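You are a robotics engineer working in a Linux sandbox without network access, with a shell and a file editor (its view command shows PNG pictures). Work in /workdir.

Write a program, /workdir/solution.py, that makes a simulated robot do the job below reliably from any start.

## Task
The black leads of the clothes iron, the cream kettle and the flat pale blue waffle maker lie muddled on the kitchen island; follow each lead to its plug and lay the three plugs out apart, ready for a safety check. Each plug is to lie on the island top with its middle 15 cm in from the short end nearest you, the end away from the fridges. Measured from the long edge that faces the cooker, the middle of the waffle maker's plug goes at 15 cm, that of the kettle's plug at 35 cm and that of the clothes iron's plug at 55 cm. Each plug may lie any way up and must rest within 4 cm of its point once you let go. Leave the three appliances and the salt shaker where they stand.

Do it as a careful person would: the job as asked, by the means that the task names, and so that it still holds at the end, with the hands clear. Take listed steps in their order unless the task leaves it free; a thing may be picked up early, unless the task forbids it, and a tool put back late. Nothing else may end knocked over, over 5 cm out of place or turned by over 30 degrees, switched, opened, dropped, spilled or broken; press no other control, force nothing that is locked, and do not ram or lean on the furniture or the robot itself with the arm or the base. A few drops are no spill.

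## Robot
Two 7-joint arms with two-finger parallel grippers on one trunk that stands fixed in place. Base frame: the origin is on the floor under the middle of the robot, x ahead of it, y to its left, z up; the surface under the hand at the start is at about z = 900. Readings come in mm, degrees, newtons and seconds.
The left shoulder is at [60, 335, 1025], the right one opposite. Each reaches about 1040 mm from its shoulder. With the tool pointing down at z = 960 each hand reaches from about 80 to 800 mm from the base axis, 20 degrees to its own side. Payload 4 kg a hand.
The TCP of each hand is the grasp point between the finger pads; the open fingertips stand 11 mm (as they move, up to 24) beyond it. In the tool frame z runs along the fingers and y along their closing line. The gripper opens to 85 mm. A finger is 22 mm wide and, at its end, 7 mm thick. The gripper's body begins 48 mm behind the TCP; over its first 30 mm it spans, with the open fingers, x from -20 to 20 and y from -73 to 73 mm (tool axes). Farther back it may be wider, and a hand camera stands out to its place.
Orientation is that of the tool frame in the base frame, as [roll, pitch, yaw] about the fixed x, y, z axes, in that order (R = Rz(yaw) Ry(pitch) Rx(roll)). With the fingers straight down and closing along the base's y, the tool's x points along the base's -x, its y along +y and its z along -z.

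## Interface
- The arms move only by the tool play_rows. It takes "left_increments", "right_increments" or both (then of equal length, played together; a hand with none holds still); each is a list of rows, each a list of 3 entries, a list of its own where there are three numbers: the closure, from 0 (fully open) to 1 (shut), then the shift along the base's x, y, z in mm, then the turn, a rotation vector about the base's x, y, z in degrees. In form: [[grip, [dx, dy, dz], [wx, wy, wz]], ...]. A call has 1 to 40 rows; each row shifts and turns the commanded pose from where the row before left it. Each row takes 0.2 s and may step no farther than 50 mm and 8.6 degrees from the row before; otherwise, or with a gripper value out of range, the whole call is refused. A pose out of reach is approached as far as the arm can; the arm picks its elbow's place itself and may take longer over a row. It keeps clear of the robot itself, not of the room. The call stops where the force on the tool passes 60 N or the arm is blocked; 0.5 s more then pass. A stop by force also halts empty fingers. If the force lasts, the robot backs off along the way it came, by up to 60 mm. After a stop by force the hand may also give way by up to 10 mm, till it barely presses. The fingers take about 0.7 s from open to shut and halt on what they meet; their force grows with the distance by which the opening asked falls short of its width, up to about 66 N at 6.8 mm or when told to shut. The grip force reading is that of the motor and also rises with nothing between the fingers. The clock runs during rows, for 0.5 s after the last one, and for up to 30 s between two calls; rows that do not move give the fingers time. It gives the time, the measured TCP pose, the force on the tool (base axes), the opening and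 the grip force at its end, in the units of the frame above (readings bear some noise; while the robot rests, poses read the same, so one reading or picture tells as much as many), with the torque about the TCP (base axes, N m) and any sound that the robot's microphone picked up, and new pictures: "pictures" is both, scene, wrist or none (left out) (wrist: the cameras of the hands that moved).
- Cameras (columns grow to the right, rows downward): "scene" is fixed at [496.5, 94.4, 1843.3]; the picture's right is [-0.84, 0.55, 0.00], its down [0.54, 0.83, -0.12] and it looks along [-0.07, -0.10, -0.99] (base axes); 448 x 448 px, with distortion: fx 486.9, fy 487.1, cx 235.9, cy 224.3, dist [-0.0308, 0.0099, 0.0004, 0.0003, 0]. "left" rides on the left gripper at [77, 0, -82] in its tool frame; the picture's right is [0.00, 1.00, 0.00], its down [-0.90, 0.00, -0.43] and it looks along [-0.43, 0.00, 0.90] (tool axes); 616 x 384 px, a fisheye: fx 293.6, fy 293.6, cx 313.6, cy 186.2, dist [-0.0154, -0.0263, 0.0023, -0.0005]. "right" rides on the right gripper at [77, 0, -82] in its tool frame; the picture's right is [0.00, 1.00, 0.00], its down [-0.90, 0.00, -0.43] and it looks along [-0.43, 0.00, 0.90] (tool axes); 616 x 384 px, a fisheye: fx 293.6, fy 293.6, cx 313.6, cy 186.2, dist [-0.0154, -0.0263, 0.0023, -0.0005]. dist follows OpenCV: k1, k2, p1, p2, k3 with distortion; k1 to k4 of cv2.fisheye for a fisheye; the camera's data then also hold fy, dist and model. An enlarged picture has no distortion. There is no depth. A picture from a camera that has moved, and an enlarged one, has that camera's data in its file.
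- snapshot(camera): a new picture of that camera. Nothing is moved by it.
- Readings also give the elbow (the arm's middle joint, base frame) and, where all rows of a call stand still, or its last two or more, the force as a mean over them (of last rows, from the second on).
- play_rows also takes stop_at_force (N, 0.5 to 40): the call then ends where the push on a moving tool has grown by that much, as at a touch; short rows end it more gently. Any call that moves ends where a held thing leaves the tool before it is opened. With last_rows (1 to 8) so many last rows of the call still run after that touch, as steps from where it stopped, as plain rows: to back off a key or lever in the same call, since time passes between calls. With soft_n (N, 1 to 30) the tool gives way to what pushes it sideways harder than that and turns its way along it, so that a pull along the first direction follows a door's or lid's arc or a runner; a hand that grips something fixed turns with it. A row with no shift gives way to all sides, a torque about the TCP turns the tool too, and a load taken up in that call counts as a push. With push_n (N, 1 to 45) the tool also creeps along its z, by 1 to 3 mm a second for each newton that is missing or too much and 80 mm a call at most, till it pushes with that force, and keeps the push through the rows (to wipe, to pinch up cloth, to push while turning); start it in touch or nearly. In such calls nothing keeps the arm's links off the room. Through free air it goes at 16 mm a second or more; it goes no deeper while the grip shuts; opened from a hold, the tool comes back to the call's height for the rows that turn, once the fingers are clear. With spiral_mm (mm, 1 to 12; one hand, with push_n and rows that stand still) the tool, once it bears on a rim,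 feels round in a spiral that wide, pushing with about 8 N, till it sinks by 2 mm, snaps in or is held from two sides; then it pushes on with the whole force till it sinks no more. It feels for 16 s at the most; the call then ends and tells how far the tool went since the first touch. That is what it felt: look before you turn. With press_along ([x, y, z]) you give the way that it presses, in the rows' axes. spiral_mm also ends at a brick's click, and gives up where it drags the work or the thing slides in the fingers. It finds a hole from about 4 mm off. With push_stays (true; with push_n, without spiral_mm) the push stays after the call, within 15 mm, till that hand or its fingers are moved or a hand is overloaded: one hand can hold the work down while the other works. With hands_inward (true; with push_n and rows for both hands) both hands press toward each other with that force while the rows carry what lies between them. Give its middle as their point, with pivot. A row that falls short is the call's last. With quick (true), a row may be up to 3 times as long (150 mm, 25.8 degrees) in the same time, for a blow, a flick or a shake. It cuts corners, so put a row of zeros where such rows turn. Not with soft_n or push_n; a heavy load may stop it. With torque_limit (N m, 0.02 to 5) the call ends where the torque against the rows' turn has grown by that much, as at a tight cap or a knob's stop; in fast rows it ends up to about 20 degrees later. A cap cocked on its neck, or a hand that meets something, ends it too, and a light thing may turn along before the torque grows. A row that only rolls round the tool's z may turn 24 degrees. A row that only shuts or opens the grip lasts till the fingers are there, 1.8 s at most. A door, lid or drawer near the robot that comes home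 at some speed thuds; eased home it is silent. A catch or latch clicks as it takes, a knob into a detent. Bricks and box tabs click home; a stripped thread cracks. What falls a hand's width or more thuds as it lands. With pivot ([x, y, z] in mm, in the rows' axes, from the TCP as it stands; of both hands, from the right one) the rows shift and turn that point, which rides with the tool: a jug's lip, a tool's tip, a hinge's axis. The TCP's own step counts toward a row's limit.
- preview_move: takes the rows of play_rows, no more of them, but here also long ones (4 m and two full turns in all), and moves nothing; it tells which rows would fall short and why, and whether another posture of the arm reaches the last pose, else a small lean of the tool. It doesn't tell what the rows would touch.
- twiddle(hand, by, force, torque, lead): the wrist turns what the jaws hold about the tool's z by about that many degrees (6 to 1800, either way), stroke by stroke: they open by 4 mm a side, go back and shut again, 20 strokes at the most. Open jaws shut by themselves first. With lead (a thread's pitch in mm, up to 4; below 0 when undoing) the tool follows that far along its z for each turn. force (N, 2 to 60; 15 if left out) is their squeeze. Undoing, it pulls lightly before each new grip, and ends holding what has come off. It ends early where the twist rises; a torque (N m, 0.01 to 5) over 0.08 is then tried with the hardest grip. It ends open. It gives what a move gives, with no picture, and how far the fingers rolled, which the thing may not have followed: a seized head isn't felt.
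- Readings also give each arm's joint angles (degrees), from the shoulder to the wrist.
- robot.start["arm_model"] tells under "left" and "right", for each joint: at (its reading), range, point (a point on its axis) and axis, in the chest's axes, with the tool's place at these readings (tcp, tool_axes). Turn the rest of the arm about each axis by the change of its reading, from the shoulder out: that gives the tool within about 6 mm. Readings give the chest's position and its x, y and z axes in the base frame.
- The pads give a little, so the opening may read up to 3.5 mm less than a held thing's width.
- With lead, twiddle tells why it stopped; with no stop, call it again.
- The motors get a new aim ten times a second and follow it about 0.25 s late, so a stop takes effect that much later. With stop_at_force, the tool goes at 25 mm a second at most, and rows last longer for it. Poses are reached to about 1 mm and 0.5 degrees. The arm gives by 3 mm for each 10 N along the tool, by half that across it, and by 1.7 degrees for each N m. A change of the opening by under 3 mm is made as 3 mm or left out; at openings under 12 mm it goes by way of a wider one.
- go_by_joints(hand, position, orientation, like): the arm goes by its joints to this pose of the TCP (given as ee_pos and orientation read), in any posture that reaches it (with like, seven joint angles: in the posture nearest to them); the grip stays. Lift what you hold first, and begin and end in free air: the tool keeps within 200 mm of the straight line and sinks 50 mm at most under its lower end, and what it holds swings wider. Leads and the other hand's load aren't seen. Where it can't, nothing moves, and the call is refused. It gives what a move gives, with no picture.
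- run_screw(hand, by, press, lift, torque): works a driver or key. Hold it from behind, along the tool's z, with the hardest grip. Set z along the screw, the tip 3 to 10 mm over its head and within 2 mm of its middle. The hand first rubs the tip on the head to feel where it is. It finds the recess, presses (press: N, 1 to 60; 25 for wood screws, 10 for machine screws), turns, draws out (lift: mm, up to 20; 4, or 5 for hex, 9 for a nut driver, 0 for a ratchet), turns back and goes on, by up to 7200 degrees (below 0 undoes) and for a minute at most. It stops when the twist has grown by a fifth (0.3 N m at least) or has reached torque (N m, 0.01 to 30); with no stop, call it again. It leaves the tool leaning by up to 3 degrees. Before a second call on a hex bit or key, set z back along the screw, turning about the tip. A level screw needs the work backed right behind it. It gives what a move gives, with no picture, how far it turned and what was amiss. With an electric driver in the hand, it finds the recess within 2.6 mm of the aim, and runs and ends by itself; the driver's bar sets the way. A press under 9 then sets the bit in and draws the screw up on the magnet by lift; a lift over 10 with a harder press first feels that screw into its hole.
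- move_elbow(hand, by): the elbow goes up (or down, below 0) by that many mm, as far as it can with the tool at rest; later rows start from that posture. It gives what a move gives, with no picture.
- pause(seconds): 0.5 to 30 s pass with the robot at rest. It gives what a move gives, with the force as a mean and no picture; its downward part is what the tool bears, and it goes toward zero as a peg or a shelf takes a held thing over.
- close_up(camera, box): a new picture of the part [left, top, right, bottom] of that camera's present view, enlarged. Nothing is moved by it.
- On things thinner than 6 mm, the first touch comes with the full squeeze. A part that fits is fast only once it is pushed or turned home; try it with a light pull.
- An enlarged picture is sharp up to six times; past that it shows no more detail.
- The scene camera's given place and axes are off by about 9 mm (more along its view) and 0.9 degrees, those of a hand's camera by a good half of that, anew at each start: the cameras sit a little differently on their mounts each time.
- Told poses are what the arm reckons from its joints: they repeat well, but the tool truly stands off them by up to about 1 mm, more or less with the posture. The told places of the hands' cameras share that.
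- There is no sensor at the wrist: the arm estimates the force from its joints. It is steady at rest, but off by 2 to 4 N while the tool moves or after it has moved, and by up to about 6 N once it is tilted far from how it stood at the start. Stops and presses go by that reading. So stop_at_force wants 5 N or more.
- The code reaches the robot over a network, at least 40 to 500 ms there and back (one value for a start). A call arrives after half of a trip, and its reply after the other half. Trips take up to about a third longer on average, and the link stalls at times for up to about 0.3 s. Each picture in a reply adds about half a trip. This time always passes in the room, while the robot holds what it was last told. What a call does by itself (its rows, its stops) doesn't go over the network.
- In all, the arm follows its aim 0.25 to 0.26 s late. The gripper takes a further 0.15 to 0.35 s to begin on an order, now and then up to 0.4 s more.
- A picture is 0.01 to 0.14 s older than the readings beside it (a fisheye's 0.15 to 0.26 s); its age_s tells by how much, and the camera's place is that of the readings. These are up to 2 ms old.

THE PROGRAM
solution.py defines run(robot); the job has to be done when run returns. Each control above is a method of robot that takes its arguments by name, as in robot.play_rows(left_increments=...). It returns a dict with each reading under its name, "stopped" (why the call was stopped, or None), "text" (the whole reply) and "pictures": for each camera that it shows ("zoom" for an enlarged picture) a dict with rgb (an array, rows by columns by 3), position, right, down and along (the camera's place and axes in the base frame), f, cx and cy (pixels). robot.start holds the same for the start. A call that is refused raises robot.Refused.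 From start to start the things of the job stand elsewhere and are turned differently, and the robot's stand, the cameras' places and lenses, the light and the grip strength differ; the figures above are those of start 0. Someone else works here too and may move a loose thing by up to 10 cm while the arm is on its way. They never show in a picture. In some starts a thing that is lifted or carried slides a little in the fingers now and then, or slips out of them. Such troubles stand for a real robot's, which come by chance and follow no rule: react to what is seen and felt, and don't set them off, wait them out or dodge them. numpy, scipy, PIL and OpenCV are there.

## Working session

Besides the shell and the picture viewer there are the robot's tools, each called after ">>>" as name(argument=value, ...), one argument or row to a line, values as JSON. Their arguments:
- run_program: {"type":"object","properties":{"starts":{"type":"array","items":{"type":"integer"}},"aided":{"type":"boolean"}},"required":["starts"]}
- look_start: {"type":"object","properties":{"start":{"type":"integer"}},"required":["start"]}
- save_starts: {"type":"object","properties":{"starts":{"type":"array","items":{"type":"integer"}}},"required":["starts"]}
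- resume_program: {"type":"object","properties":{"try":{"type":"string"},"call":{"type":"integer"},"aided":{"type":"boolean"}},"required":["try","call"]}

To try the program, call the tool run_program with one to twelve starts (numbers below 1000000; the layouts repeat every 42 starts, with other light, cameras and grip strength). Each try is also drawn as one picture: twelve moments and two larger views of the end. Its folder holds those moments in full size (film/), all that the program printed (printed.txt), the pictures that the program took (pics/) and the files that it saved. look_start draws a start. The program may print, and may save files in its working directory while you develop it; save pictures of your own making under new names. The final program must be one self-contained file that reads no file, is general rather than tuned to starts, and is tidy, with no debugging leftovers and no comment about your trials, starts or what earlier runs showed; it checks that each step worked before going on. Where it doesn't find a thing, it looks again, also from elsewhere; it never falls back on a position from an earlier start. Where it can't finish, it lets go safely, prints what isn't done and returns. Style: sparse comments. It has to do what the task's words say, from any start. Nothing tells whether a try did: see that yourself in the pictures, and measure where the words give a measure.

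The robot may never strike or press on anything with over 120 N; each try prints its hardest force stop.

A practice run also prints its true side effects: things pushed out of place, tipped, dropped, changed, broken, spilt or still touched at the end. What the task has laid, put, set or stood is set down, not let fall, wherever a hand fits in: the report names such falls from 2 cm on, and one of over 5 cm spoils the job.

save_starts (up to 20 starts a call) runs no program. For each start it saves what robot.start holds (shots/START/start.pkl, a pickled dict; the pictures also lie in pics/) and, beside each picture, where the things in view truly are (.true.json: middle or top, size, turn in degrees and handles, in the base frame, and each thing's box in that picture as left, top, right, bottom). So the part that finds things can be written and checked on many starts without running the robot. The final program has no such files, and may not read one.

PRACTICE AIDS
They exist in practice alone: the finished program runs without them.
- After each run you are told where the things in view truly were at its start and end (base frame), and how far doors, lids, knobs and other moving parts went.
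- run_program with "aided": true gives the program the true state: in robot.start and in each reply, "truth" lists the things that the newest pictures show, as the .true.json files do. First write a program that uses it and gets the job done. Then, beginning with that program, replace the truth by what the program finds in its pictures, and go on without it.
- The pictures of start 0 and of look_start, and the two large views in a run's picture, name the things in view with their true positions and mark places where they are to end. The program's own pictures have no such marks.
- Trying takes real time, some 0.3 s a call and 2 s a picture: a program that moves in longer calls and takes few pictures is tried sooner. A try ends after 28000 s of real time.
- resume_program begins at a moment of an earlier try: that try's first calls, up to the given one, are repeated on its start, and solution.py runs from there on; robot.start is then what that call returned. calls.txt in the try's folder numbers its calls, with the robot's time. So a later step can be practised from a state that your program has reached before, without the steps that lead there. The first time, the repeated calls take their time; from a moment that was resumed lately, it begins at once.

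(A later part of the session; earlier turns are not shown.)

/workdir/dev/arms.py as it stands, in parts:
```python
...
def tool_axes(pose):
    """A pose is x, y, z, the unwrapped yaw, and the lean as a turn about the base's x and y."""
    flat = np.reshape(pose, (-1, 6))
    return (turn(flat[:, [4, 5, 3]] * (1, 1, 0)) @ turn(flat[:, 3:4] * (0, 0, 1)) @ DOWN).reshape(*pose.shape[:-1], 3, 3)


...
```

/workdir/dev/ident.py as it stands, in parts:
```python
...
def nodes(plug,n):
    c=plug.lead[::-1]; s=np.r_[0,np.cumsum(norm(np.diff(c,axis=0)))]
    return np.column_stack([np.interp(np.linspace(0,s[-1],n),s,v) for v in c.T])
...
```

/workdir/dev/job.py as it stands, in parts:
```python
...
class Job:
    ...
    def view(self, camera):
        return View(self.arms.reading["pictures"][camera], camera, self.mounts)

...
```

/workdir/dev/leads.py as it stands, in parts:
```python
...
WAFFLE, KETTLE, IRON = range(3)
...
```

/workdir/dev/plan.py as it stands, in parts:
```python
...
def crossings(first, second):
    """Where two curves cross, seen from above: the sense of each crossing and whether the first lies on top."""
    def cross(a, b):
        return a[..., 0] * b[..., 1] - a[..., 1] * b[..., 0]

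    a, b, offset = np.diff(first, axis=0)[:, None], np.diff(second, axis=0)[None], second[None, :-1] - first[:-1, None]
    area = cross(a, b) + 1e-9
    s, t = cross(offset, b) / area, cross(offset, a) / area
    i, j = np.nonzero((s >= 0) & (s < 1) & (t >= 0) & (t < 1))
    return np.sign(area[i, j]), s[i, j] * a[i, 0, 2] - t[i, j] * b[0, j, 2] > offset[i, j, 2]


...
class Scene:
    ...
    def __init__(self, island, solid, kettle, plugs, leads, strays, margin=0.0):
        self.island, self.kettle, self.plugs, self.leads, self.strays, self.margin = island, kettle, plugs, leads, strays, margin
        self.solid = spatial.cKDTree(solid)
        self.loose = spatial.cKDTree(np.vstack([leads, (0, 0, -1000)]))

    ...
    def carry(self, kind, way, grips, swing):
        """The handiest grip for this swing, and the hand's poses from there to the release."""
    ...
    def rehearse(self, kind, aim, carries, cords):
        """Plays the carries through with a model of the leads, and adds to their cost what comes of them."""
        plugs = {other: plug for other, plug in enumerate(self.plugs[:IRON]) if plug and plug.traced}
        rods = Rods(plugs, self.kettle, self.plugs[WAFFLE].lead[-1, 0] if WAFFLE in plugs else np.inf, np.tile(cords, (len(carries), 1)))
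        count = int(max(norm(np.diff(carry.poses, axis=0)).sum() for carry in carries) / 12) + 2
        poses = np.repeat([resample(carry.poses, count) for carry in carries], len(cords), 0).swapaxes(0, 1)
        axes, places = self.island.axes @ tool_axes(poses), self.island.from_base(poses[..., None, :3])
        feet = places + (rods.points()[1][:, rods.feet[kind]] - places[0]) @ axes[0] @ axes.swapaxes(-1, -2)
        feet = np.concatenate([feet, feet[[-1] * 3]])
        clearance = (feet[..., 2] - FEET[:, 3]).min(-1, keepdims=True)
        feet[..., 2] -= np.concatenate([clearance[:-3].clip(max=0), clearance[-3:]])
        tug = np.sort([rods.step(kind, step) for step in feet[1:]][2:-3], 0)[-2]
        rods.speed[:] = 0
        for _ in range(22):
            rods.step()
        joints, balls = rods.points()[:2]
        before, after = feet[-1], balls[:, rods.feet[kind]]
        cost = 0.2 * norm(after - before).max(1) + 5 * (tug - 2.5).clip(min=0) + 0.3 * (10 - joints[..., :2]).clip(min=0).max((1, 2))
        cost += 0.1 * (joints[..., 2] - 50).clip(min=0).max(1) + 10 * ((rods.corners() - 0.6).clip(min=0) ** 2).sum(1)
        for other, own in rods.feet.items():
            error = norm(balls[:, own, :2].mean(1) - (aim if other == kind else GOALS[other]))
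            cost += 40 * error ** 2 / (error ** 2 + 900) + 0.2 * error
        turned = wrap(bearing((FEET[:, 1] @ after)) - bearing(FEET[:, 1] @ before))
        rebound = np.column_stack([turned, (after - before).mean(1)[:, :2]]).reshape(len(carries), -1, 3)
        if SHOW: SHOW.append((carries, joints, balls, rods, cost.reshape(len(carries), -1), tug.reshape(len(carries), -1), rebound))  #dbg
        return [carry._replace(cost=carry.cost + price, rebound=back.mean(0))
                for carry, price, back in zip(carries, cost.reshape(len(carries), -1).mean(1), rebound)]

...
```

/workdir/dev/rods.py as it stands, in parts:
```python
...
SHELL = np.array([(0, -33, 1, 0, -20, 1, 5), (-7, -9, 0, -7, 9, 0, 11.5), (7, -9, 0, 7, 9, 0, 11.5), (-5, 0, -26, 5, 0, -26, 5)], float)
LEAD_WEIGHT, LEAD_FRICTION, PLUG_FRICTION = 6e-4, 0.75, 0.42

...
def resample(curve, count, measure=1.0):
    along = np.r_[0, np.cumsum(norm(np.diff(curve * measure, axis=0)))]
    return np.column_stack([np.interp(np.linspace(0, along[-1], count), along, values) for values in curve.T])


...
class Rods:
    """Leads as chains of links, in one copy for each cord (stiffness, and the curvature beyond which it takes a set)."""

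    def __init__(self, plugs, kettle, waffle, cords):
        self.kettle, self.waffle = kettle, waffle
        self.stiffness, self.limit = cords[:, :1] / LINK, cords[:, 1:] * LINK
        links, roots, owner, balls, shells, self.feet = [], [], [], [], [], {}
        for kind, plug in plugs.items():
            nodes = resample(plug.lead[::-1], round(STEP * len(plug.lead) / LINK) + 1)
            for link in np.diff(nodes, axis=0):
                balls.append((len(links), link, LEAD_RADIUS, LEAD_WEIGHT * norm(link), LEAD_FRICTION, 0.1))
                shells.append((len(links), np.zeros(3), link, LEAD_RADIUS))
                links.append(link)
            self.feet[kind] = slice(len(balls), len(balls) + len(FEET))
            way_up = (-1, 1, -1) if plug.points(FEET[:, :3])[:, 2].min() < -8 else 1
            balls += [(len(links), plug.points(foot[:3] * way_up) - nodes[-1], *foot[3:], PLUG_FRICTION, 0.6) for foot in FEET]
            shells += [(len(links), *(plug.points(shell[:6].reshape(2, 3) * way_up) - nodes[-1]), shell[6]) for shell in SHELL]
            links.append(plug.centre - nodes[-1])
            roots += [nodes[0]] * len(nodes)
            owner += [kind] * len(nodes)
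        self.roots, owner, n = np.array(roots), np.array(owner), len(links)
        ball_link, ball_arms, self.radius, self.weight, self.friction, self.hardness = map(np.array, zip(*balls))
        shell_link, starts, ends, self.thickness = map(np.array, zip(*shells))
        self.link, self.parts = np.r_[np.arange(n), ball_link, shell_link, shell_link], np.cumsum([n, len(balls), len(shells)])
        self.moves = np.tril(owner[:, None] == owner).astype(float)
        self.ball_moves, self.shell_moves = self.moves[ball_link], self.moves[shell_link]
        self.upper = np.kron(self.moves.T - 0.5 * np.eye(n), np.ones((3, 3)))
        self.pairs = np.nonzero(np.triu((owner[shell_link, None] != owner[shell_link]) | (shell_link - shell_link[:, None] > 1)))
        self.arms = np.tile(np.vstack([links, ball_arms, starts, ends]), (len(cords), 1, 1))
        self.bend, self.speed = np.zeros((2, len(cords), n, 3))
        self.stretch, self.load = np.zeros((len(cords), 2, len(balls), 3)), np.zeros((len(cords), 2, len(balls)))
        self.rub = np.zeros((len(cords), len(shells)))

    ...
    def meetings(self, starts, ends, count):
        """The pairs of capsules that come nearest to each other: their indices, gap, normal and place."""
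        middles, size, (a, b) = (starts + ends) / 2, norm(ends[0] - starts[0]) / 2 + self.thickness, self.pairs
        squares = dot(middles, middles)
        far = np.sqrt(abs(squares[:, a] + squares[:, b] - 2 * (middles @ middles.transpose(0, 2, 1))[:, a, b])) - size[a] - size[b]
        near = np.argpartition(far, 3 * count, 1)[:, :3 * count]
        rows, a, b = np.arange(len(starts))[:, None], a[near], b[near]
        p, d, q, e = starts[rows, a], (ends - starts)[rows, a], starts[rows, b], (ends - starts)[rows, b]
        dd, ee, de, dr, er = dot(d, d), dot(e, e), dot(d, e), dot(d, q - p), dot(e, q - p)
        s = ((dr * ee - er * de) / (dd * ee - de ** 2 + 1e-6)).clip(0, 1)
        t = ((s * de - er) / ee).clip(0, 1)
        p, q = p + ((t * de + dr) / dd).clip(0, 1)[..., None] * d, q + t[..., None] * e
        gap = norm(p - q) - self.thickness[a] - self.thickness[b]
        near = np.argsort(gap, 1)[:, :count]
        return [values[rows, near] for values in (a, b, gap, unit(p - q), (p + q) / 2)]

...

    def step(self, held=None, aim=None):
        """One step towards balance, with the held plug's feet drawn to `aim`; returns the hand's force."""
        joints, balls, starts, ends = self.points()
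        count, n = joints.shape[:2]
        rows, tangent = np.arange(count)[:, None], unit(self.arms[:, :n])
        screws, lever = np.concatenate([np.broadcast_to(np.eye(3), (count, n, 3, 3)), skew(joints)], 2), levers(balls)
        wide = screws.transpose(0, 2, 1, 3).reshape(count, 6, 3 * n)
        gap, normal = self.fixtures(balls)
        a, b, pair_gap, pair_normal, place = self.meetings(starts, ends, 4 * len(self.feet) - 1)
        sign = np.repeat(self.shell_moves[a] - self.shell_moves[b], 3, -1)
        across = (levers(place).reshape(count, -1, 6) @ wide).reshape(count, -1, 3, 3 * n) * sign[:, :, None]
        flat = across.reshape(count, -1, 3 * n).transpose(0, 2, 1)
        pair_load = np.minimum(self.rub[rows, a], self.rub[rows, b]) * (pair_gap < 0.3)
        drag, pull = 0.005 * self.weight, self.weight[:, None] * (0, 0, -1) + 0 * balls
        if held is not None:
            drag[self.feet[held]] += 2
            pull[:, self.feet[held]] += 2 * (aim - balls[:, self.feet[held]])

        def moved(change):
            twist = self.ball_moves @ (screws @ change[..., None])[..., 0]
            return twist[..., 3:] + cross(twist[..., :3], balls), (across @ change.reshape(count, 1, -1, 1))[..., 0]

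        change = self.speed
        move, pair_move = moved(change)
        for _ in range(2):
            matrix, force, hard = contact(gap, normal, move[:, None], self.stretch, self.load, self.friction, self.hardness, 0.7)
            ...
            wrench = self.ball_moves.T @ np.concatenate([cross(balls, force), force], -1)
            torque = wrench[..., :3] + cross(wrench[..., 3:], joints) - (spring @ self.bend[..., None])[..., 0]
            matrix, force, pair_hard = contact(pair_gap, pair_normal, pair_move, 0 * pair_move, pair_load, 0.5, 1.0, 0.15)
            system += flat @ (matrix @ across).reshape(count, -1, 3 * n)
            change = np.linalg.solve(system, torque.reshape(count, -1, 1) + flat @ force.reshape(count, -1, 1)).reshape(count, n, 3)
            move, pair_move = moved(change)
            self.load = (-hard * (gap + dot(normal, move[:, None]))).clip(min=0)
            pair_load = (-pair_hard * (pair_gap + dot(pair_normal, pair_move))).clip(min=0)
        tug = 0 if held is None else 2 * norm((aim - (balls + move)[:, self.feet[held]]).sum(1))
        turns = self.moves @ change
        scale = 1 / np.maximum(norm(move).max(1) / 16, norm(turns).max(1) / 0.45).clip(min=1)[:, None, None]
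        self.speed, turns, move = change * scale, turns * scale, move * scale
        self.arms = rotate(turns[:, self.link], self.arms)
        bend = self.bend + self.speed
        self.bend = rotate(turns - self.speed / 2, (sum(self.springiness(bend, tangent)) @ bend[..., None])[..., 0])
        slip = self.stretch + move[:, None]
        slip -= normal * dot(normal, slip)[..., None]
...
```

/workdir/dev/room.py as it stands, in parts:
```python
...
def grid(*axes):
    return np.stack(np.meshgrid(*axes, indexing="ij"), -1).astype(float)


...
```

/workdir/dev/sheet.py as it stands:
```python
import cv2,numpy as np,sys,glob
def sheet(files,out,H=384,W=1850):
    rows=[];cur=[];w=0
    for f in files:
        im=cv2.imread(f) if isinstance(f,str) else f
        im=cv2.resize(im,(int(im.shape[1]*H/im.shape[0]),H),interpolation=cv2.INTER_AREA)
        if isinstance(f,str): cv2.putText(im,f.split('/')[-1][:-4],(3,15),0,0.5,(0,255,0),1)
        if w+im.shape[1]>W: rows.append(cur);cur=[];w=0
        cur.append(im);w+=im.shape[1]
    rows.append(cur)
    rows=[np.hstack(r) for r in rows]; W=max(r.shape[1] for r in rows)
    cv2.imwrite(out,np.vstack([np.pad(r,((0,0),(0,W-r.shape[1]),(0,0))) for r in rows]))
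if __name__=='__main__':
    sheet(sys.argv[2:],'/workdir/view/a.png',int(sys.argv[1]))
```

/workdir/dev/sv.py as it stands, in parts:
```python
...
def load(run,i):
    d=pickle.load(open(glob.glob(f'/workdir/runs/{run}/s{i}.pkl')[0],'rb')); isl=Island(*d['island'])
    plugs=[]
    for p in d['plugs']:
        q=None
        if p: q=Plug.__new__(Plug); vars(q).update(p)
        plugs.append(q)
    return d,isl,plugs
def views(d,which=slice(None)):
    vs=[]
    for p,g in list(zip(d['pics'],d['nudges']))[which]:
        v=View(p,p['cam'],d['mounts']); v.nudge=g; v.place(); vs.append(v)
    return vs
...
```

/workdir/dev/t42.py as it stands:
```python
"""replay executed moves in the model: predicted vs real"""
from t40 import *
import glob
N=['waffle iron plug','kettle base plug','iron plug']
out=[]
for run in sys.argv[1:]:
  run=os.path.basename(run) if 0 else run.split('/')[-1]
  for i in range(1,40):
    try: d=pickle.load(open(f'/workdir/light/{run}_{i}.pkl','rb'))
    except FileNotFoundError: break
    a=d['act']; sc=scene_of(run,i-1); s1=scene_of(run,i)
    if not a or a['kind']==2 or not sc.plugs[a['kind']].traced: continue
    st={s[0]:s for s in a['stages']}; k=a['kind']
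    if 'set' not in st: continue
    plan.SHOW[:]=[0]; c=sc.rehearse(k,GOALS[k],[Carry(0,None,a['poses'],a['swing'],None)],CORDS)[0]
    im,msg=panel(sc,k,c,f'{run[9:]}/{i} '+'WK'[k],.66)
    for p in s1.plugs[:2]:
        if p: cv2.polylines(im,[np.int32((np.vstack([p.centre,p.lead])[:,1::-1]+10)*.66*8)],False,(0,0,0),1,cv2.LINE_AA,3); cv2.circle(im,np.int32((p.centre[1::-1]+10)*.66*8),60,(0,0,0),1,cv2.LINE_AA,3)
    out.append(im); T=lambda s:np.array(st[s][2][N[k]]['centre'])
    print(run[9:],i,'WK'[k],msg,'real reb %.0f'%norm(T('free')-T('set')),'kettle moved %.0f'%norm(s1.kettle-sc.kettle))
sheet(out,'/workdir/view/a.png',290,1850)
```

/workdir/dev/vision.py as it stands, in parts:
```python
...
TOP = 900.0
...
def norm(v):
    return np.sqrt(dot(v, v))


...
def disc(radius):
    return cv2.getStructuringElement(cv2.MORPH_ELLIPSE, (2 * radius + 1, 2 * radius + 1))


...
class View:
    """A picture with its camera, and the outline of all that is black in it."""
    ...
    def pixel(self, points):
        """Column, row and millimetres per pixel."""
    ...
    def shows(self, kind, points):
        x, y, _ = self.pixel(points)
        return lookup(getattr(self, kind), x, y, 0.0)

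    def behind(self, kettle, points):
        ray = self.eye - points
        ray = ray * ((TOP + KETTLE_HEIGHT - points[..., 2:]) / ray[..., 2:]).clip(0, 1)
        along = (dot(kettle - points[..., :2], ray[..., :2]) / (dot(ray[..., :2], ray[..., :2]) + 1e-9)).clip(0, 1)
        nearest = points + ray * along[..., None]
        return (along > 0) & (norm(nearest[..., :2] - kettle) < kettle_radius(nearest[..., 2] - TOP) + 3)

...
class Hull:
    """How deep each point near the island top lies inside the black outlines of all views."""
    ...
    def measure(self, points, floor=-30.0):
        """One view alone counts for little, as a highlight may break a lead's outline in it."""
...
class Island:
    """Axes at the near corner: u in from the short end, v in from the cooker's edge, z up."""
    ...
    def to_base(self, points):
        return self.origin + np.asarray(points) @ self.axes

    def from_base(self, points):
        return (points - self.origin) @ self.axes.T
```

```bash
cd /workdir/dev; python - <<'EOF'
s=open('rods.py').read()
s=s.replace('''    def __init__(self, plugs, kettle, waffle, cords):
        self.kettle, self.waffle = kettle, waffle
''','''    def __init__(self, plugs, kettle, waffle, cords, held, hands):
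        self.kettle, self.waffle, self.held = kettle, waffle, held
''')
s=s.replace('''"""Leads as chains of links, in one copy for each cord (stiffness, and the curvature beyond which it takes a set)."""''',
'''"""Leads as chains of links, in one copy for each cord (stiffness, limit of its spring) and hand (ends of its capsules)."""''')
s=s.replace('''            links.append(plug.centre - nodes[-1])
''','''            if kind == held:
                self.hand, hands = slice(len(shells), len(shells) + len(GRIPPER)), hands - nodes[-1]
                shells += [(len(links), *ends, radius) for ends, radius in zip(hands[0], GRIPPER[:, 6])]
            links.append(plug.centre - nodes[-1])
''')
s=s.replace('''        self.bend, self.speed = np''','''        for end in (0, 1):
            self.arms[:, self.parts[1 + end]:][:, self.hand] = hands[:, :, end]
        self.bend, self.speed = np''')
s=s.replace('''LEAD_WEIGHT,''','''GRIPPER = np.array([(0, -20, 12, 0, -30, -45, 8), (0, 20, 12, 0, 30, -45, 8), (0, -45, -68, 0, 45, -68, 20)], float)
LEAD_WEIGHT,''',1)
s=s.replace('''    def step(self, held=None, aim=None):
        """One step towards balance, with the held plug's feet drawn to `aim`; returns the hand's force."""
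''','''    def let_go(self):
        self.speed[:], self.thickness[self.hand] = 0, -1000

    def step(self, aim=None):
        """One step towards balance, with the held plug's feet drawn to `aim`; returns the hand's force."""
''')
s=s.replace("""        if held is not None:
            drag[self.feet[held]] += 2
            pull[:, self.feet[held]] += 2 * (aim - balls[:, self.feet[held]])
""","""        feet = self.feet[self.held]
        if aim is not None:
            drag[feet] += 2
            pull[:, feet] += 2 * (aim - balls[:, feet])
""").replace("tug = 0 if held is None else 2 * norm((aim - (balls + move)[:, self.feet[held]]).sum(1))","tug = 0 if aim is None else 2 * norm((aim - (balls + move)[:, feet]).sum(1))")
s=s.replace("4 * len(self.feet) - 1","4 * len(self.feet) + 1")
s=s.replace("norm(ends[0] - starts[0]) / 2 + self.thickness","norm(ends[0] - starts[0]) / 2 + self.thickness")
open('rods.py','w').write(s)

s=open('plan.py').read()
s=s.replace("np.nonzero((s >= 0) & (s < 1) & (t >= 0) & (t < 1))","np.nonzero((s >= 0) & (s < 1) & (t >= 0) & (t < 1) & (abs(area) > 1e-6))")
a=s.index("        rods = Rods(plugs"); b=s.index("        feet = places")
s=s[:a]+'''        count = int(max(norm(np.diff(carry.poses, axis=0)).sum() for carry in carries) / 12) + 2
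        poses = np.repeat([resample(carry.poses, count) for carry in carries], len(cords), 0).swapaxes(0, 1)
        axes, places = self.island.axes @ tool_axes(poses), self.island.from_base(poses[..., None, :3])
        hands = places[0] + GRIPPER[:, :6].reshape(-1, 3) @ axes[0].swapaxes(-1, -2)
        rods = Rods(plugs, self.kettle, self.plugs[WAFFLE].lead[-1, 0] if WAFFLE in plugs else np.inf,
                    np.tile(cords, (len(carries), 1)), kind, hands.reshape(len(hands), -1, 2, 3))
'''+s[b:]
s=s.replace("rods.step(kind, step)","rods.step(step)").replace("rods.speed[:] = 0","rods.let_go()")
open('plan.py','w').write(s)
EOF
export OMP_NUM_THREADS=1 OPENBLAS_NUM_THREADS=1; python t42.py ../runs/015*
```

```text
17 2 W sim [82. 80. 82.] tug [0.7 0.9 1.8] reb [3. 4. 4.] real reb 20 kettle moved 0
17 4 K sim [108. 128. 138.] tug [10.9 15.1 17.3] reb [ 1. 32. 30.] real reb 25 kettle moved 0
17 5 K sim [119. 220. 164.] tug [12.8 27.8 24.8] reb [11. 44. 27.] real reb 3 kettle moved 0
17 6 K sim [ 73.  98. 113.] tug [ 6.4 11.8 10.9] reb [ 5. 14. 38.] real reb 8 kettle moved 1
17 7 K sim [141. 193. 177.] tug [16.6 23.7 25.6] reb [11. 46. 26.] real reb 10 kettle moved 1
17 8 K sim [149. 167. 207.] tug [ 3.7  8.6 15.7] reb [ 4. 55. 83.] real reb 45 kettle moved 3
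17 9 K sim [33. 35. 45.] tug [1.3 1.8 4.5] reb [10. 13. 14.] real reb 45 kettle moved 1
17 10 K sim [115. 118. 129.] tug [1.5 2.  5.1] reb [ 4. 13. 32.] real reb 27 kettle moved 1
17 11 K sim [24. 22. 42.] tug [1.3 2.  5.2] reb [ 8. 10. 15.] real reb 27 kettle moved 2
19 1 W sim [48. 43. 48.] tug [0.8 1.2 2.4] reb [ 1.  7. 19.] real reb 0 kettle moved 0
19 2 K sim [13. 14. 20.] tug [1.5 1.3 2.1] reb [ 2.  2. 10.] real reb 1 kettle moved 1
20 2 K sim [76. 75. 91.] tug [0.9 1.3 2.4] reb [ 2.  1. 19.] real reb 2 kettle moved 0
20 3 W sim [27. 26. 43.] tug [1.  1.5 3. ] reb [ 4. 13. 25.] real reb 55 kettle moved 0
20 4 W sim [150. 143. 147.] tug [1.  1.7 3.7] reb [  7.  39. 152.] real reb 97 kettle moved 1
20 5 W sim [54. 71. 99.] tug [ 1.8  3.9 10.2] reb [11. 20. 18.] real reb 108 kettle moved 1
20 6 W sim [41. 35. 38.] tug [0.9 1.1 2.2] reb [ 5.  2. 40.] real reb 6 kettle moved 0
24 1 W sim [47. 43. 87.] tug [1.  1.1 2. ] reb [ 1.  7. 48.] real reb 2 kettle moved 1
24 3 K sim [10. 10. 13.] tug [0.7 1.  2.4] reb [5. 4. 8.] real reb 1 kettle moved 1
27 2 K sim [135. 133. 170.] tug [1.5 3.2 8. ] reb [ 1. 32. 39.] real reb 20 kettle moved 69
27 3 W sim [ 9150.  7939. 17536.] tug [1800.1 1558.7 3477.5] reb [276. 271. 269.] real reb 52 kettle moved 36
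27 5 K sim [181. 156. 169.] tug [1.1 1.3 2.6] reb [16. 14. 41.] real reb 35 kettle moved 1
27 6 W sim [172. 107. 145.] tug [4.9 6.  6.3] reb [ 4. 14. 40.] real reb 33 kettle moved 3
27 7 K sim [64. 64. 80.] tug [1.2 1.5 3.6] reb [14.  9. 20.] real reb 18 kettle moved 0
27 9 W sim [54. 56. 60.] tug [0.7 0.8 1.4] reb [3. 5. 9.] real reb 3 kettle moved 1
27 10 K sim [82. 79. 95.] tug [1.  1.2 2.3] reb [10.  6. 32.] real reb 5 kettle moved 1
29 2 W sim [ 92.  82. 117.] tug [2.6 4.1 8.9] reb [ 6. 17. 27.] real reb 32 kettle moved 1
29 3 K sim [ 64.  61. 119.] tug [1.1 1.6 3.3] reb [ 8. 12. 60.] real reb 18 kettle moved 0
29 4 W sim [23. 25. 70.] tug [1.3 2.2 4.6] reb [ 3. 13. 34.] real reb 20 kettle moved 0
29 5 K sim [46. 51. 72.] tug [1.1 1.3 2.5] reb [ 2. 12. 29.] real reb 7 kettle moved 1
29 6 W sim [29. 33. 58.] tug [1.2 2.2 5.3] reb [ 3. 14. 24.] real reb 19 kettle moved 1
5 2 K sim [118. 101. 100.] tug [0.8 1.1 2.5] reb [ 4. 22. 24.] real reb 13 kettle moved 0
5 4 W sim [167. 193. 262.] tug [ 2.4  4.3 10.8] reb [  7.  11. 135.] real reb 62 kettle moved 0
5 5 W sim [ 48.  56. 104.] tug [0.7 1.  2.1] reb [13. 24. 83.] real reb 27 kettle moved 0
5 11 W sim [187. 192. 222.] tug [1.6 3.2 7.8] reb [  5.  75. 101.] real reb 101 kettle moved 0
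5 12 W sim [ 66.  95. 161.] tug [ 2.6  4.6 10.7] reb [13. 35. 97.] real reb 17 kettle moved 2
```

```bash
cd /workdir/dev; python - <<'EOF'
import cv2,numpy as np,glob
a=[cv2.imread(f'/workdir/runs/015_start27/film/{n}') for n in ('03_95s.png','04_149s.png','05_192s.png')]
print(a[0].shape); cv2.imwrite('/workdir/view/a.png',np.hstack(a))
EOF
ls ../runs/015_start27/pics | sed -n 1,90p | grep png | tr '\n' ' '
```

```text
(400, 640, 3)
000_left.png 000_right.png 000_scene.png 001_left.png 001_right.png 001_scene.png 002_right.png 003_right.png 005_right.png 006_right.png 008_left.png 008_right.png 009_left.png 011_left.png 012_left.png 015_zoom.png 016_zoom.png 017_left.png 033_left.png 035_left.png 036_left.png 038_left.png 039_left.png 039_right.png 041_right.png 042_right.png 044_right.png 047_zoom.png 048_zoom.png 049_right.png 065_right.png 067_right.png 068_right.png 069_right.png 070_left.png 070_right.png 072_left.png 073_left.png 074_left.png 077_zoom.png 078_zoom.png 079_right.png 096_right.png 097_right.png 098_right.png 
```

View /workdir/view/a.png

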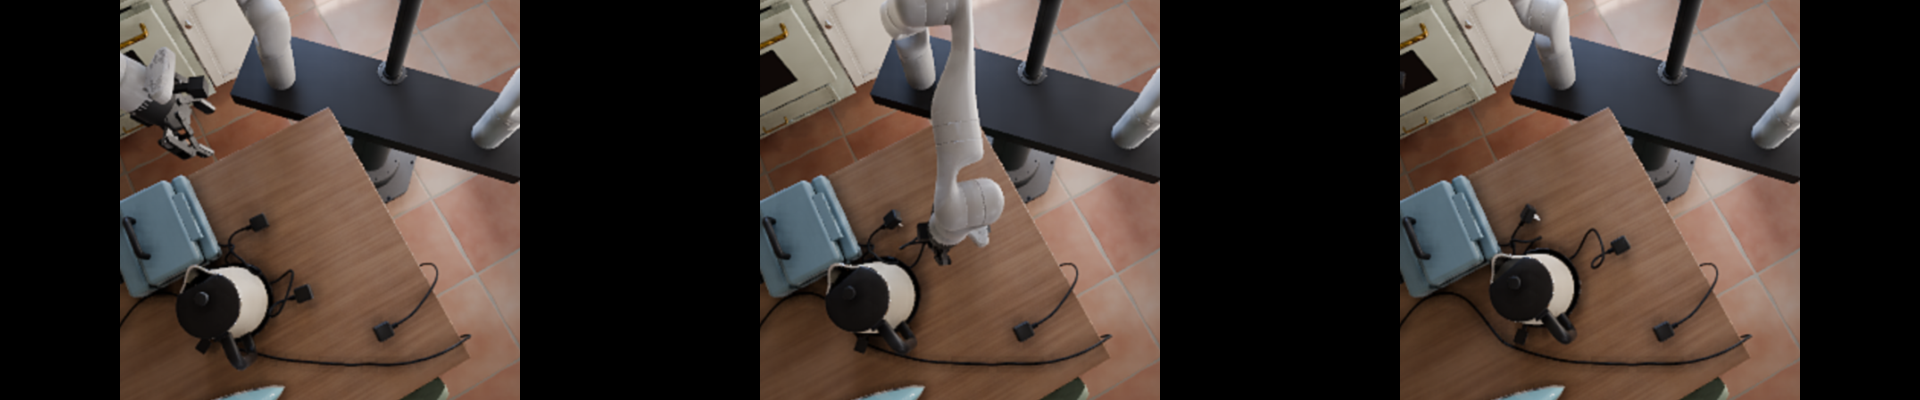

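```bash
cd /workdir/dev; cat >> room.py <<'EOF'


class Watch:
    """Tells from the scene camera whether appliances, each given by points on it, have begun to slide."""

    def __init__(self, view, appliances):
        self.grey, self.spots = cv2.cvtColor(view.rgb, cv2.COLOR_RGB2GRAY), []
        for points in appliances:
            mask = cv2.fillConvexPoly(0 * self.grey, cv2.convexHull(np.int32(np.column_stack(view.pixel(points)[:2]))), 1)
            self.spots.append(cv2.goodFeaturesToTrack(self.grey, 30, 0.02, 5, mask=cv2.erode(mask, disc(4))))

    def shift(self, picture):
        """The greatest shift in pixels; spots that the arm hides are left out."""
        grey, shifts = cv2.cvtColor(picture["rgb"], cv2.COLOR_RGB2GRAY), [0]
        for spots in self.spots:
            if spots is not None:
                moved, found, error = cv2.calcOpticalFlowPyrLK(self.grey, grey, spots, None, winSize=(13, 13), maxLevel=2)
                plain = ((found > 0) & (error < 9)).ravel()
                if plain.sum() >= 6:
                    shifts.append(np.median(norm(moved - spots)[plain]))
                if DETAIL is not None: DETAIL.append((len(spots), int(plain.sum()), round(float(shifts[-1]), 1)))  #dbg
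        return max(shifts)
DETAIL = None  #dbg
EOF
cat > t43.py <<'EOF'
import room,json,glob,pickle,sys
from room import *
for run in sys.argv[1:]:
    d=pickle.load(open(f'{run}/s0.pkl','rb')); isl=Island(*d['island']); p=json.load(open(f'{run}/pics/001_scene.json'))
    fs=sorted(glob.glob(f'{run}/film/*.png'))
    rd=lambda f:cv2.resize(cv2.imread(f)[:,120:520,::-1],(448,448),interpolation=cv2.INTER_CUBIC)
    p['rgb']=rd(fs[0]); v=View(p,'scene',d['mounts']); S=d['solid']; ax=isl.from_base(np.r_[d['K'],TOP])
    near=norm((S-ax)[:,:2])<100
    w=Watch(v,[isl.to_base(S[near&(S[:,2]>120)]),isl.to_base(S[~near&(S[:,1]<ax[1]-90)])])
    room.DETAIL=[]; print(run[-11:],[round(float(w.shift(dict(rgb=rd(f)))),1) for f in fs[1:]], 'least plain',min(x[1] for x in room.DETAIL[::2]),min(x[1] for x in room.DETAIL[1::2]))
    if '27' in run[-2:]: print(room.DETAIL)
EOF
python t43.py ../runs/015* ../runs/014* ../runs/013* ../runs/011*
```

```text
015_start17 [0.7, 0.7, 0.6, 0.7, 1.0, 0.6, 0.6, 0.6, 0.6, 1.9, 1.6] least plain 14 12
015_start19 [0.6, 1.0, 0.8, 0.9, 1.0, 1.8, 0.5, 1.7, 1.6, 1.5, 0.1] least plain 3 8
015_start20 [0.4, 0.4, 0.4, 0.4, 0.5, 0.4, 0.4, 0.4, 0.4, 0.4, 0.1] least plain 9 9
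015_start24 [0.4, 0.4, 0.5, 0.5, 0.5, 0.5, 0.5, 0.4, 0.4, 0.4, 0.1] least plain 18 18
015_start27 [0.6, 0.6, 0.5, 9.5, 40.8, 31.1, 31.3, 31.2, 0.5, 30.7, 29.8] least plain 5 14
[(30, 22, 0.6), (30, 24, 0.5), (30, 23, 0.6), (30, 25, 0.5), (30, 22, 0.5), (30, 24, 0.4), (30, 8, 9.5), (30, 22, 0.4), (30, 6, 40.8), (30, 21, 0.4), (30, 11, 31.1), (30, 14, 0.6), (30, 11, 31.3), (30, 23, 0.3), (30, 12, 31.2), (30, 24, 0.5), (30, 5, 0.0), (30, 23, 0.5), (30, 8, 30.7), (30, 18, 0.4), (30, 14, 29.8), (30, 26, 0.1)]
015_start29 [0.6, 0.6, 0.6, 0.7, 0.6, 0.6, 0.6, 0.7, 0.6, 0.6, 0.2] least plain 7 11
/015_start5 [0.5, 0.6, 0.6, 0.7, 1.1, 0.6, 0.9, 0.6, 0.9, 0.8, 0.2] least plain 9 6
014_start19 [1.2, 1.5, 1.8, 2.0, 2.0, 1.0, 0.9, 2.0, 0.8, 1.0, 0.2] least plain 7 1
013_start19 [1.5, 1.9, 1.0, 1.0, 1.6, 1.3, 1.6, 0.7, 1.0, 0.7, 0.2] least plain 11 9
013_start20 [0.4, 0.4, 0.5, 0.4, 0.6, 0.4, 0.5, 0.5, 0.5, 0.5, 0.1] least plain 7 10
013_start21 [0.4, 0.6, 0.6, 0.5, 0.6, 0.7, 0.6, 0.5, 0.6, 0.6, 0.2] least plain 2 10
013_start24 [0.4, 0.4, 0.5, 0.5, 0.5, 0.5, 0.5, 0.4, 0.5, 0.4, 0.2] least plain 19 15
013_start25 [0.5, 0.7, 0.8, 0.8, 0.8, 0.6, 0.5, 0.5, 0.6, 0.4, 0.2] least plain 11 16
013_start26 [0.7, 0.6, 0.6, 0.6, 0.8, 0.7, 0.6, 0.6, 0.5, 0.8, 0.3] least plain 11 11
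013_start27 [0.8, 0.6, 0.8, 0.5, 0.5, 0.6, 1.0, 0.7, 0.9, 1.0, 0.2] least plain 15 22
[(25, 18, 0.8), (30, 25, 0.5), (25, 15, 0.6), (30, 24, 0.5), (25, 19, 0.8), (30, 25, 0.5), (25, 15, 0.4), (30, 25, 0.5), (25, 16, 0.5), (30, 23, 0.5), (25, 15, 0.4), (30, 22, 0.6), (25, 18, 1.0), (30, 23, 0.5), (25, 20, 0.7), (30, 24, 0.5), (25, 18, 0.9), (30, 23, 0.5), (25, 17, 1.0), (30, 26, 0.5), (25, 25, 0.2), (30, 30, 0.1)]
011_start13 [0.5, 0.4, 0.5, 0.5, 0.6, 0.6, 0.6, 0.5, 0.4, 0.5, 0.1] least plain 13 12
011_start14 [0.5, 0.5, 0.5, 0.6, 0.6, 0.6, 0.5, 0.5, 0.5, 0.4, 0.1] least plain 11 10
011_start15 [0.8, 0.8, 0.8, 0.6, 0.5, 0.5, 0.6, 0.6, 0.7, 0.6, 0.2] least plain 6 15
011_start16 [0.5, 0.4, 0.5, 0.5, 0.5, 0.7, 0.8, 0.6, 0.8, 0.8, 0.7] least plain 14 0
011_start17 [0.6, 0.6, 0.7, 0.7, 0.7, 0.7, 0.4, 0.5, 0.5, 0.7, 0.2] least plain 3 9
011_start18 [0.7, 0.6, 0.6, 0.9, 1.0, 0.7, 0.7, 0.7, 0.8, 0.7, 0.2] least plain 1 9
/011_start5 [0.5, 0.6, 0.6, 0.9, 0.6, 0.6, 0.6, 0.9, 0.6, 0.9, 0.3] least plain 13 6
/011_start6 [0.5, 0.5, 0.4, 0.5, 0.5, 0.5, 0.5, 0.5, 0.4, 0.4, 0.2] least plain 19 19
```

```bash
cd /workdir/dev; cat > t44.py <<'EOF'
from sv import *
import glob,os
N=['waffle iron plug','kettle base plug','iron plug']
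PINS=grid((-6.3,6.3),(-1.5,1.5),(-17,-21,-25,-29)).reshape(-1,3)
rows=[]
for f in sorted(glob.glob('/workdir/runs/01[1345]*/s*.pkl')):
    run=f.split('/')[-2]; i=int(os.path.basename(f)[1:-4]); d,isl,ps=load(run,i)
    ks=[k for k,p in enumerate(ps) if p and d['T'][N[k]]['tilt']>50 and (not d['act'] or d['act']['kind']==k)]
    if not ks: continue
    vs=views(d); h=Hull.__new__(Hull); h.views,h.island,h.kettle=vs[::-1],isl,d['K']
    for k in ks:
        p=ps[k]; off=(isl.from_base(np.array(d['T'][N[k]]['centre']))-p.centre)@p.axes
        if abs(abs(off[2])-9.5)>4: continue
        sg=-np.sign(off[2]); A=[p.points(PINS*(1,1,s*sg)) for s in (1,-1)]
        dep=[h.measure(a,-8).clip(-8,2).mean() for a in A]
        wood=[np.mean(np.max([v.shows('wood',isl.to_base(a))*v.shows('open',isl.to_base(a))*~v.behind(d['K'],isl.to_base(a)) for v in vs],0)) for a in A]
        wm=[np.mean([v.shows('wood',isl.to_base(a)) for v in vs]) for a in A]
        print(run[4:],i,k,'tilt',d['T'][N[k]]['tilt'],'zmin',[round(a[:,2].min()) for a in A],'depth',np.round(dep,1),'wood',np.round(wood,2),np.round(wm,2),'' if dep[0]>dep[1] else 'XXX',flush=True)
EOF
export OMP_NUM_THREADS=1 OPENBLAS_NUM_THREADS=1; python t44.py
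```

```text
start18 1 0 tilt 57 zmin [6, 26] depth [-0.1 -6.5] wood [0.6 1. ] [0.21 0.37] 
start18 3 0 tilt 53 zmin [5, 28] depth [ 0.1 -6.2] wood [0.64 1.  ] [0.22 0.39] 
start5 5 0 tilt 65 zmin [5, 19] depth [ 1.5 -6.9] wood [0.59 1.  ] [0.14 0.6 ] 
start20 2 0 tilt 70 zmin [1, 18] depth [ 1.1 -6.8] wood [0.62 1.  ] [0.19 0.74] 
start20 3 0 tilt 70 zmin [2, 18] depth [ 1.5 -6.8] wood [0.64 1.  ] [0.17 0.72] 
start24 10 0 tilt 97 zmin [22, 15] depth [-0.9 -7.1] wood [1. 1.] [0.57 0.77] 
start24 5 0 tilt 96 zmin [28, 22] depth [-0.2 -6.7] wood [0.98 1.  ] [0.36 0.81] 
start24 7 0 tilt 88 zmin [26, 25] depth [-0.1 -7.3] wood [0.97 1.  ] [0.45 0.67] 
start24 8 0 tilt 90 zmin [18, 17] depth [ 1.1 -6.7] wood [0.9 1. ] [0.33 0.61] 
start24 9 0 tilt 90 zmin [19, 17] depth [ 1.3 -6.4] wood [0.58 1.  ] [0.14 0.74] 
start27 2 1 tilt 95 zmin [31, 13] depth [-2.2 -4.7] wood [0.95 0.82] [0.42 0.36] 
start19 2 0 tilt 90 zmin [19, 19] depth [-0.6 -7.2] wood [1. 1.] [0.56 0.81] 
start17 10 1 tilt 96 zmin [23, 16] depth [ 0.4 -5.3] wood [0.61 0.84] [0.26 0.34] 
start17 11 1 tilt 90 zmin [21, 23] depth [ 0.3 -5.7] wood [1. 1.] [0.44 0.48] 
start17 7 1 tilt 70 zmin [9, 19] depth [ 1.2 -4.5] wood [0.83 1.  ] [0.21 0.41] 
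start17 8 1 tilt 90 zmin [20, 19] depth [ 1.2 -6.6] wood [0.75 1.  ] [0.19 0.42] 
start17 9 1 tilt 90 zmin [20, 18] depth [ 0.8 -6. ] wood [0.98 0.99] [0.41 0.49] 
start20 5 0 tilt 52 zmin [2, 28] depth [-2.2 -5.9] wood [1.   0.88] [0.3  0.27] 
start24 2 2 tilt 70 zmin [5, 18] depth [ 0.7 -6.5] wood [0.77 1.  ] [0.23 0.7 ] 
start24 4 2 tilt 69 zmin [5, 18] depth [ 0.8 -6.6] wood [0.8 1. ] [0.23 0.61] 
start24 5 2 tilt 69 zmin [6, 19] depth [ 0.9 -6.4] wood [0.67 1.  ] [0.19 0.67] 
start27 10 1 tilt 90 zmin [18, 18] depth [ 1.  -5.2] wood [0.86 1.  ] [0.34 0.43] 
start27 3 0 tilt 55 zmin [4, 30] depth [ 1.6 -3.5] wood [0.56 0.88] [0.15 0.31] 
start27 4 0 tilt 55 zmin [4, 29] depth [ 1.7 -4.2] wood [0.56 0.9 ] [0.14 0.32] 
start27 6 0 tilt 67 zmin [10, 28] depth [ 0.7 -6.6] wood [1. 1.] [0.39 0.76] 
start27 7 1 tilt 90 zmin [18, 18] depth [ 0.6 -6.9] wood [0.94 1.  ] [0.47 0.69] 
start27 8 0 tilt 74 zmin [14, 23] depth [ 1.1 -6.3] wood [0.83 1.  ] [0.35 0.62] 
start27 9 0 tilt 60 zmin [6, 28] depth [ 0.3 -5.9] wood [0.87 1.  ] [0.35 0.73] 
start29 5 1 tilt 64 zmin [6, 24] depth [ 1.8 -7.1] wood [0.38 1.  ] [0.07 0.8 ] 
start5 10 0 tilt 77 zmin [7, 18] depth [ 1.5 -6. ] wood [0.88 0.96] [0.35 0.19] 
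start5 11 0 tilt 90 zmin [5, 18] depth [-1.1 -5. ] wood [0.95 0.87] [0.45 0.35] 
start5 12 0 tilt 124 zmin [24, -1] depth [ 1.9 -5.6] wood [0.18 1.  ] [0.02 0.34] 
start5 5 0 tilt 90 zmin [11, 10] depth [ 1.  -5.5] wood [0.59 0.95] [0.09 0.41] 
start5 6 0 tilt 90 zmin [10, 10] depth [ 1.3 -0.8] wood [0.62 0.59] [0.14 0.13] 
start5 7 0 tilt 90 zmin [11, 11] depth [ 1.5 -5.9] wood [0.65 0.96] [0.23 0.47] 
start5 8 0 tilt 90 zmin [11, 11] depth [ 1.4 -5.7] wood [0.96 0.77] [0.34 0.16] 
start5 9 0 tilt 90 zmin [11, 10] depth [ 0.8 -6.8] wood [0.87 1.  ] [0.28 0.47] 
```

```bash
cd /workdir; ls; ls dev | head -100; wc -l dev/vision.py dev/room.py dev/leads.py dev/arms.py dev/rods.py dev/plan.py dev/job.py dev/dbg.py; cat dev/build.py
```

```text
dev
light
pics
runs
shots
solution.py
start0
view
aided1.py
aided2.py
arms.py
build.py
cache.py
common.py
data.py
dbg.py
exp.py
feat.py
fin.py
fit.py
ident.py
job.py
job_old.py
l2.py
lab.py
leads.py
lg.sh
list.py
lite.py
mk.py
mont.py
moves.py
old010.py
optview.py
plan.py
plan_old.py
prep.py
re1.py
reall.py
rods.py
rods_old.py
room.py
sheet.py
show.py
sv.py
t1.py
t10.py
t11.py
t12.py
t13.py
t14.py
t15.py
t16.py
t2.py
t20.py
t21.py
t22.py
t23.py
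t24.py
t25.py
t26.py
t27.py
t28.py
t29.py
t3.py
t30.py
t31.py
t32.py
t33.py
t34.py
t35.py
t36.py
t37.py
t38.py
t39.py
t4.py
t40.py
t41.py
t42.py
t43.py
t44.py
t5.py
t6.py
t7.py
t8.py
t9.py
train.py
vision.py
zs.py
  273 dev/vision.py
  115 dev/room.py
  208 dev/leads.py
  132 dev/arms.py
  187 dev/rods.py
  254 dev/plan.py
  289 dev/job.py
   83 dev/dbg.py
 1541 total
import sys,re
final=len(sys.argv)>1 and sys.argv[1]=='final'
parts=[]
for n in ('vision','room','leads','arms','rods','plan','job'):
    s=open(f'/workdir/dev/{n}.py').read()
    s=re.sub(r'^from (vision|room|leads|arms|rods|plan) import \*\n+','',s)
    if final: s=''.join(l for l in s.splitlines(True) if not l.rstrip().endswith('#dbg'))
    parts.append(s.strip('\n'))
if not final: parts.append(open('/workdir/dev/dbg.py').read().strip('\n'))
head='"""Follow three muddled leads to their plugs and lay the plugs out on the kitchen island."""\n'
src=head+'\n\n\n'.join(parts)+'\n'
compile(src,'solution.py','exec')
open(sys.argv[2] if len(sys.argv)>2 else '/workdir/solution.py','w').write(src); print(len(src.splitlines()),'lines')
```

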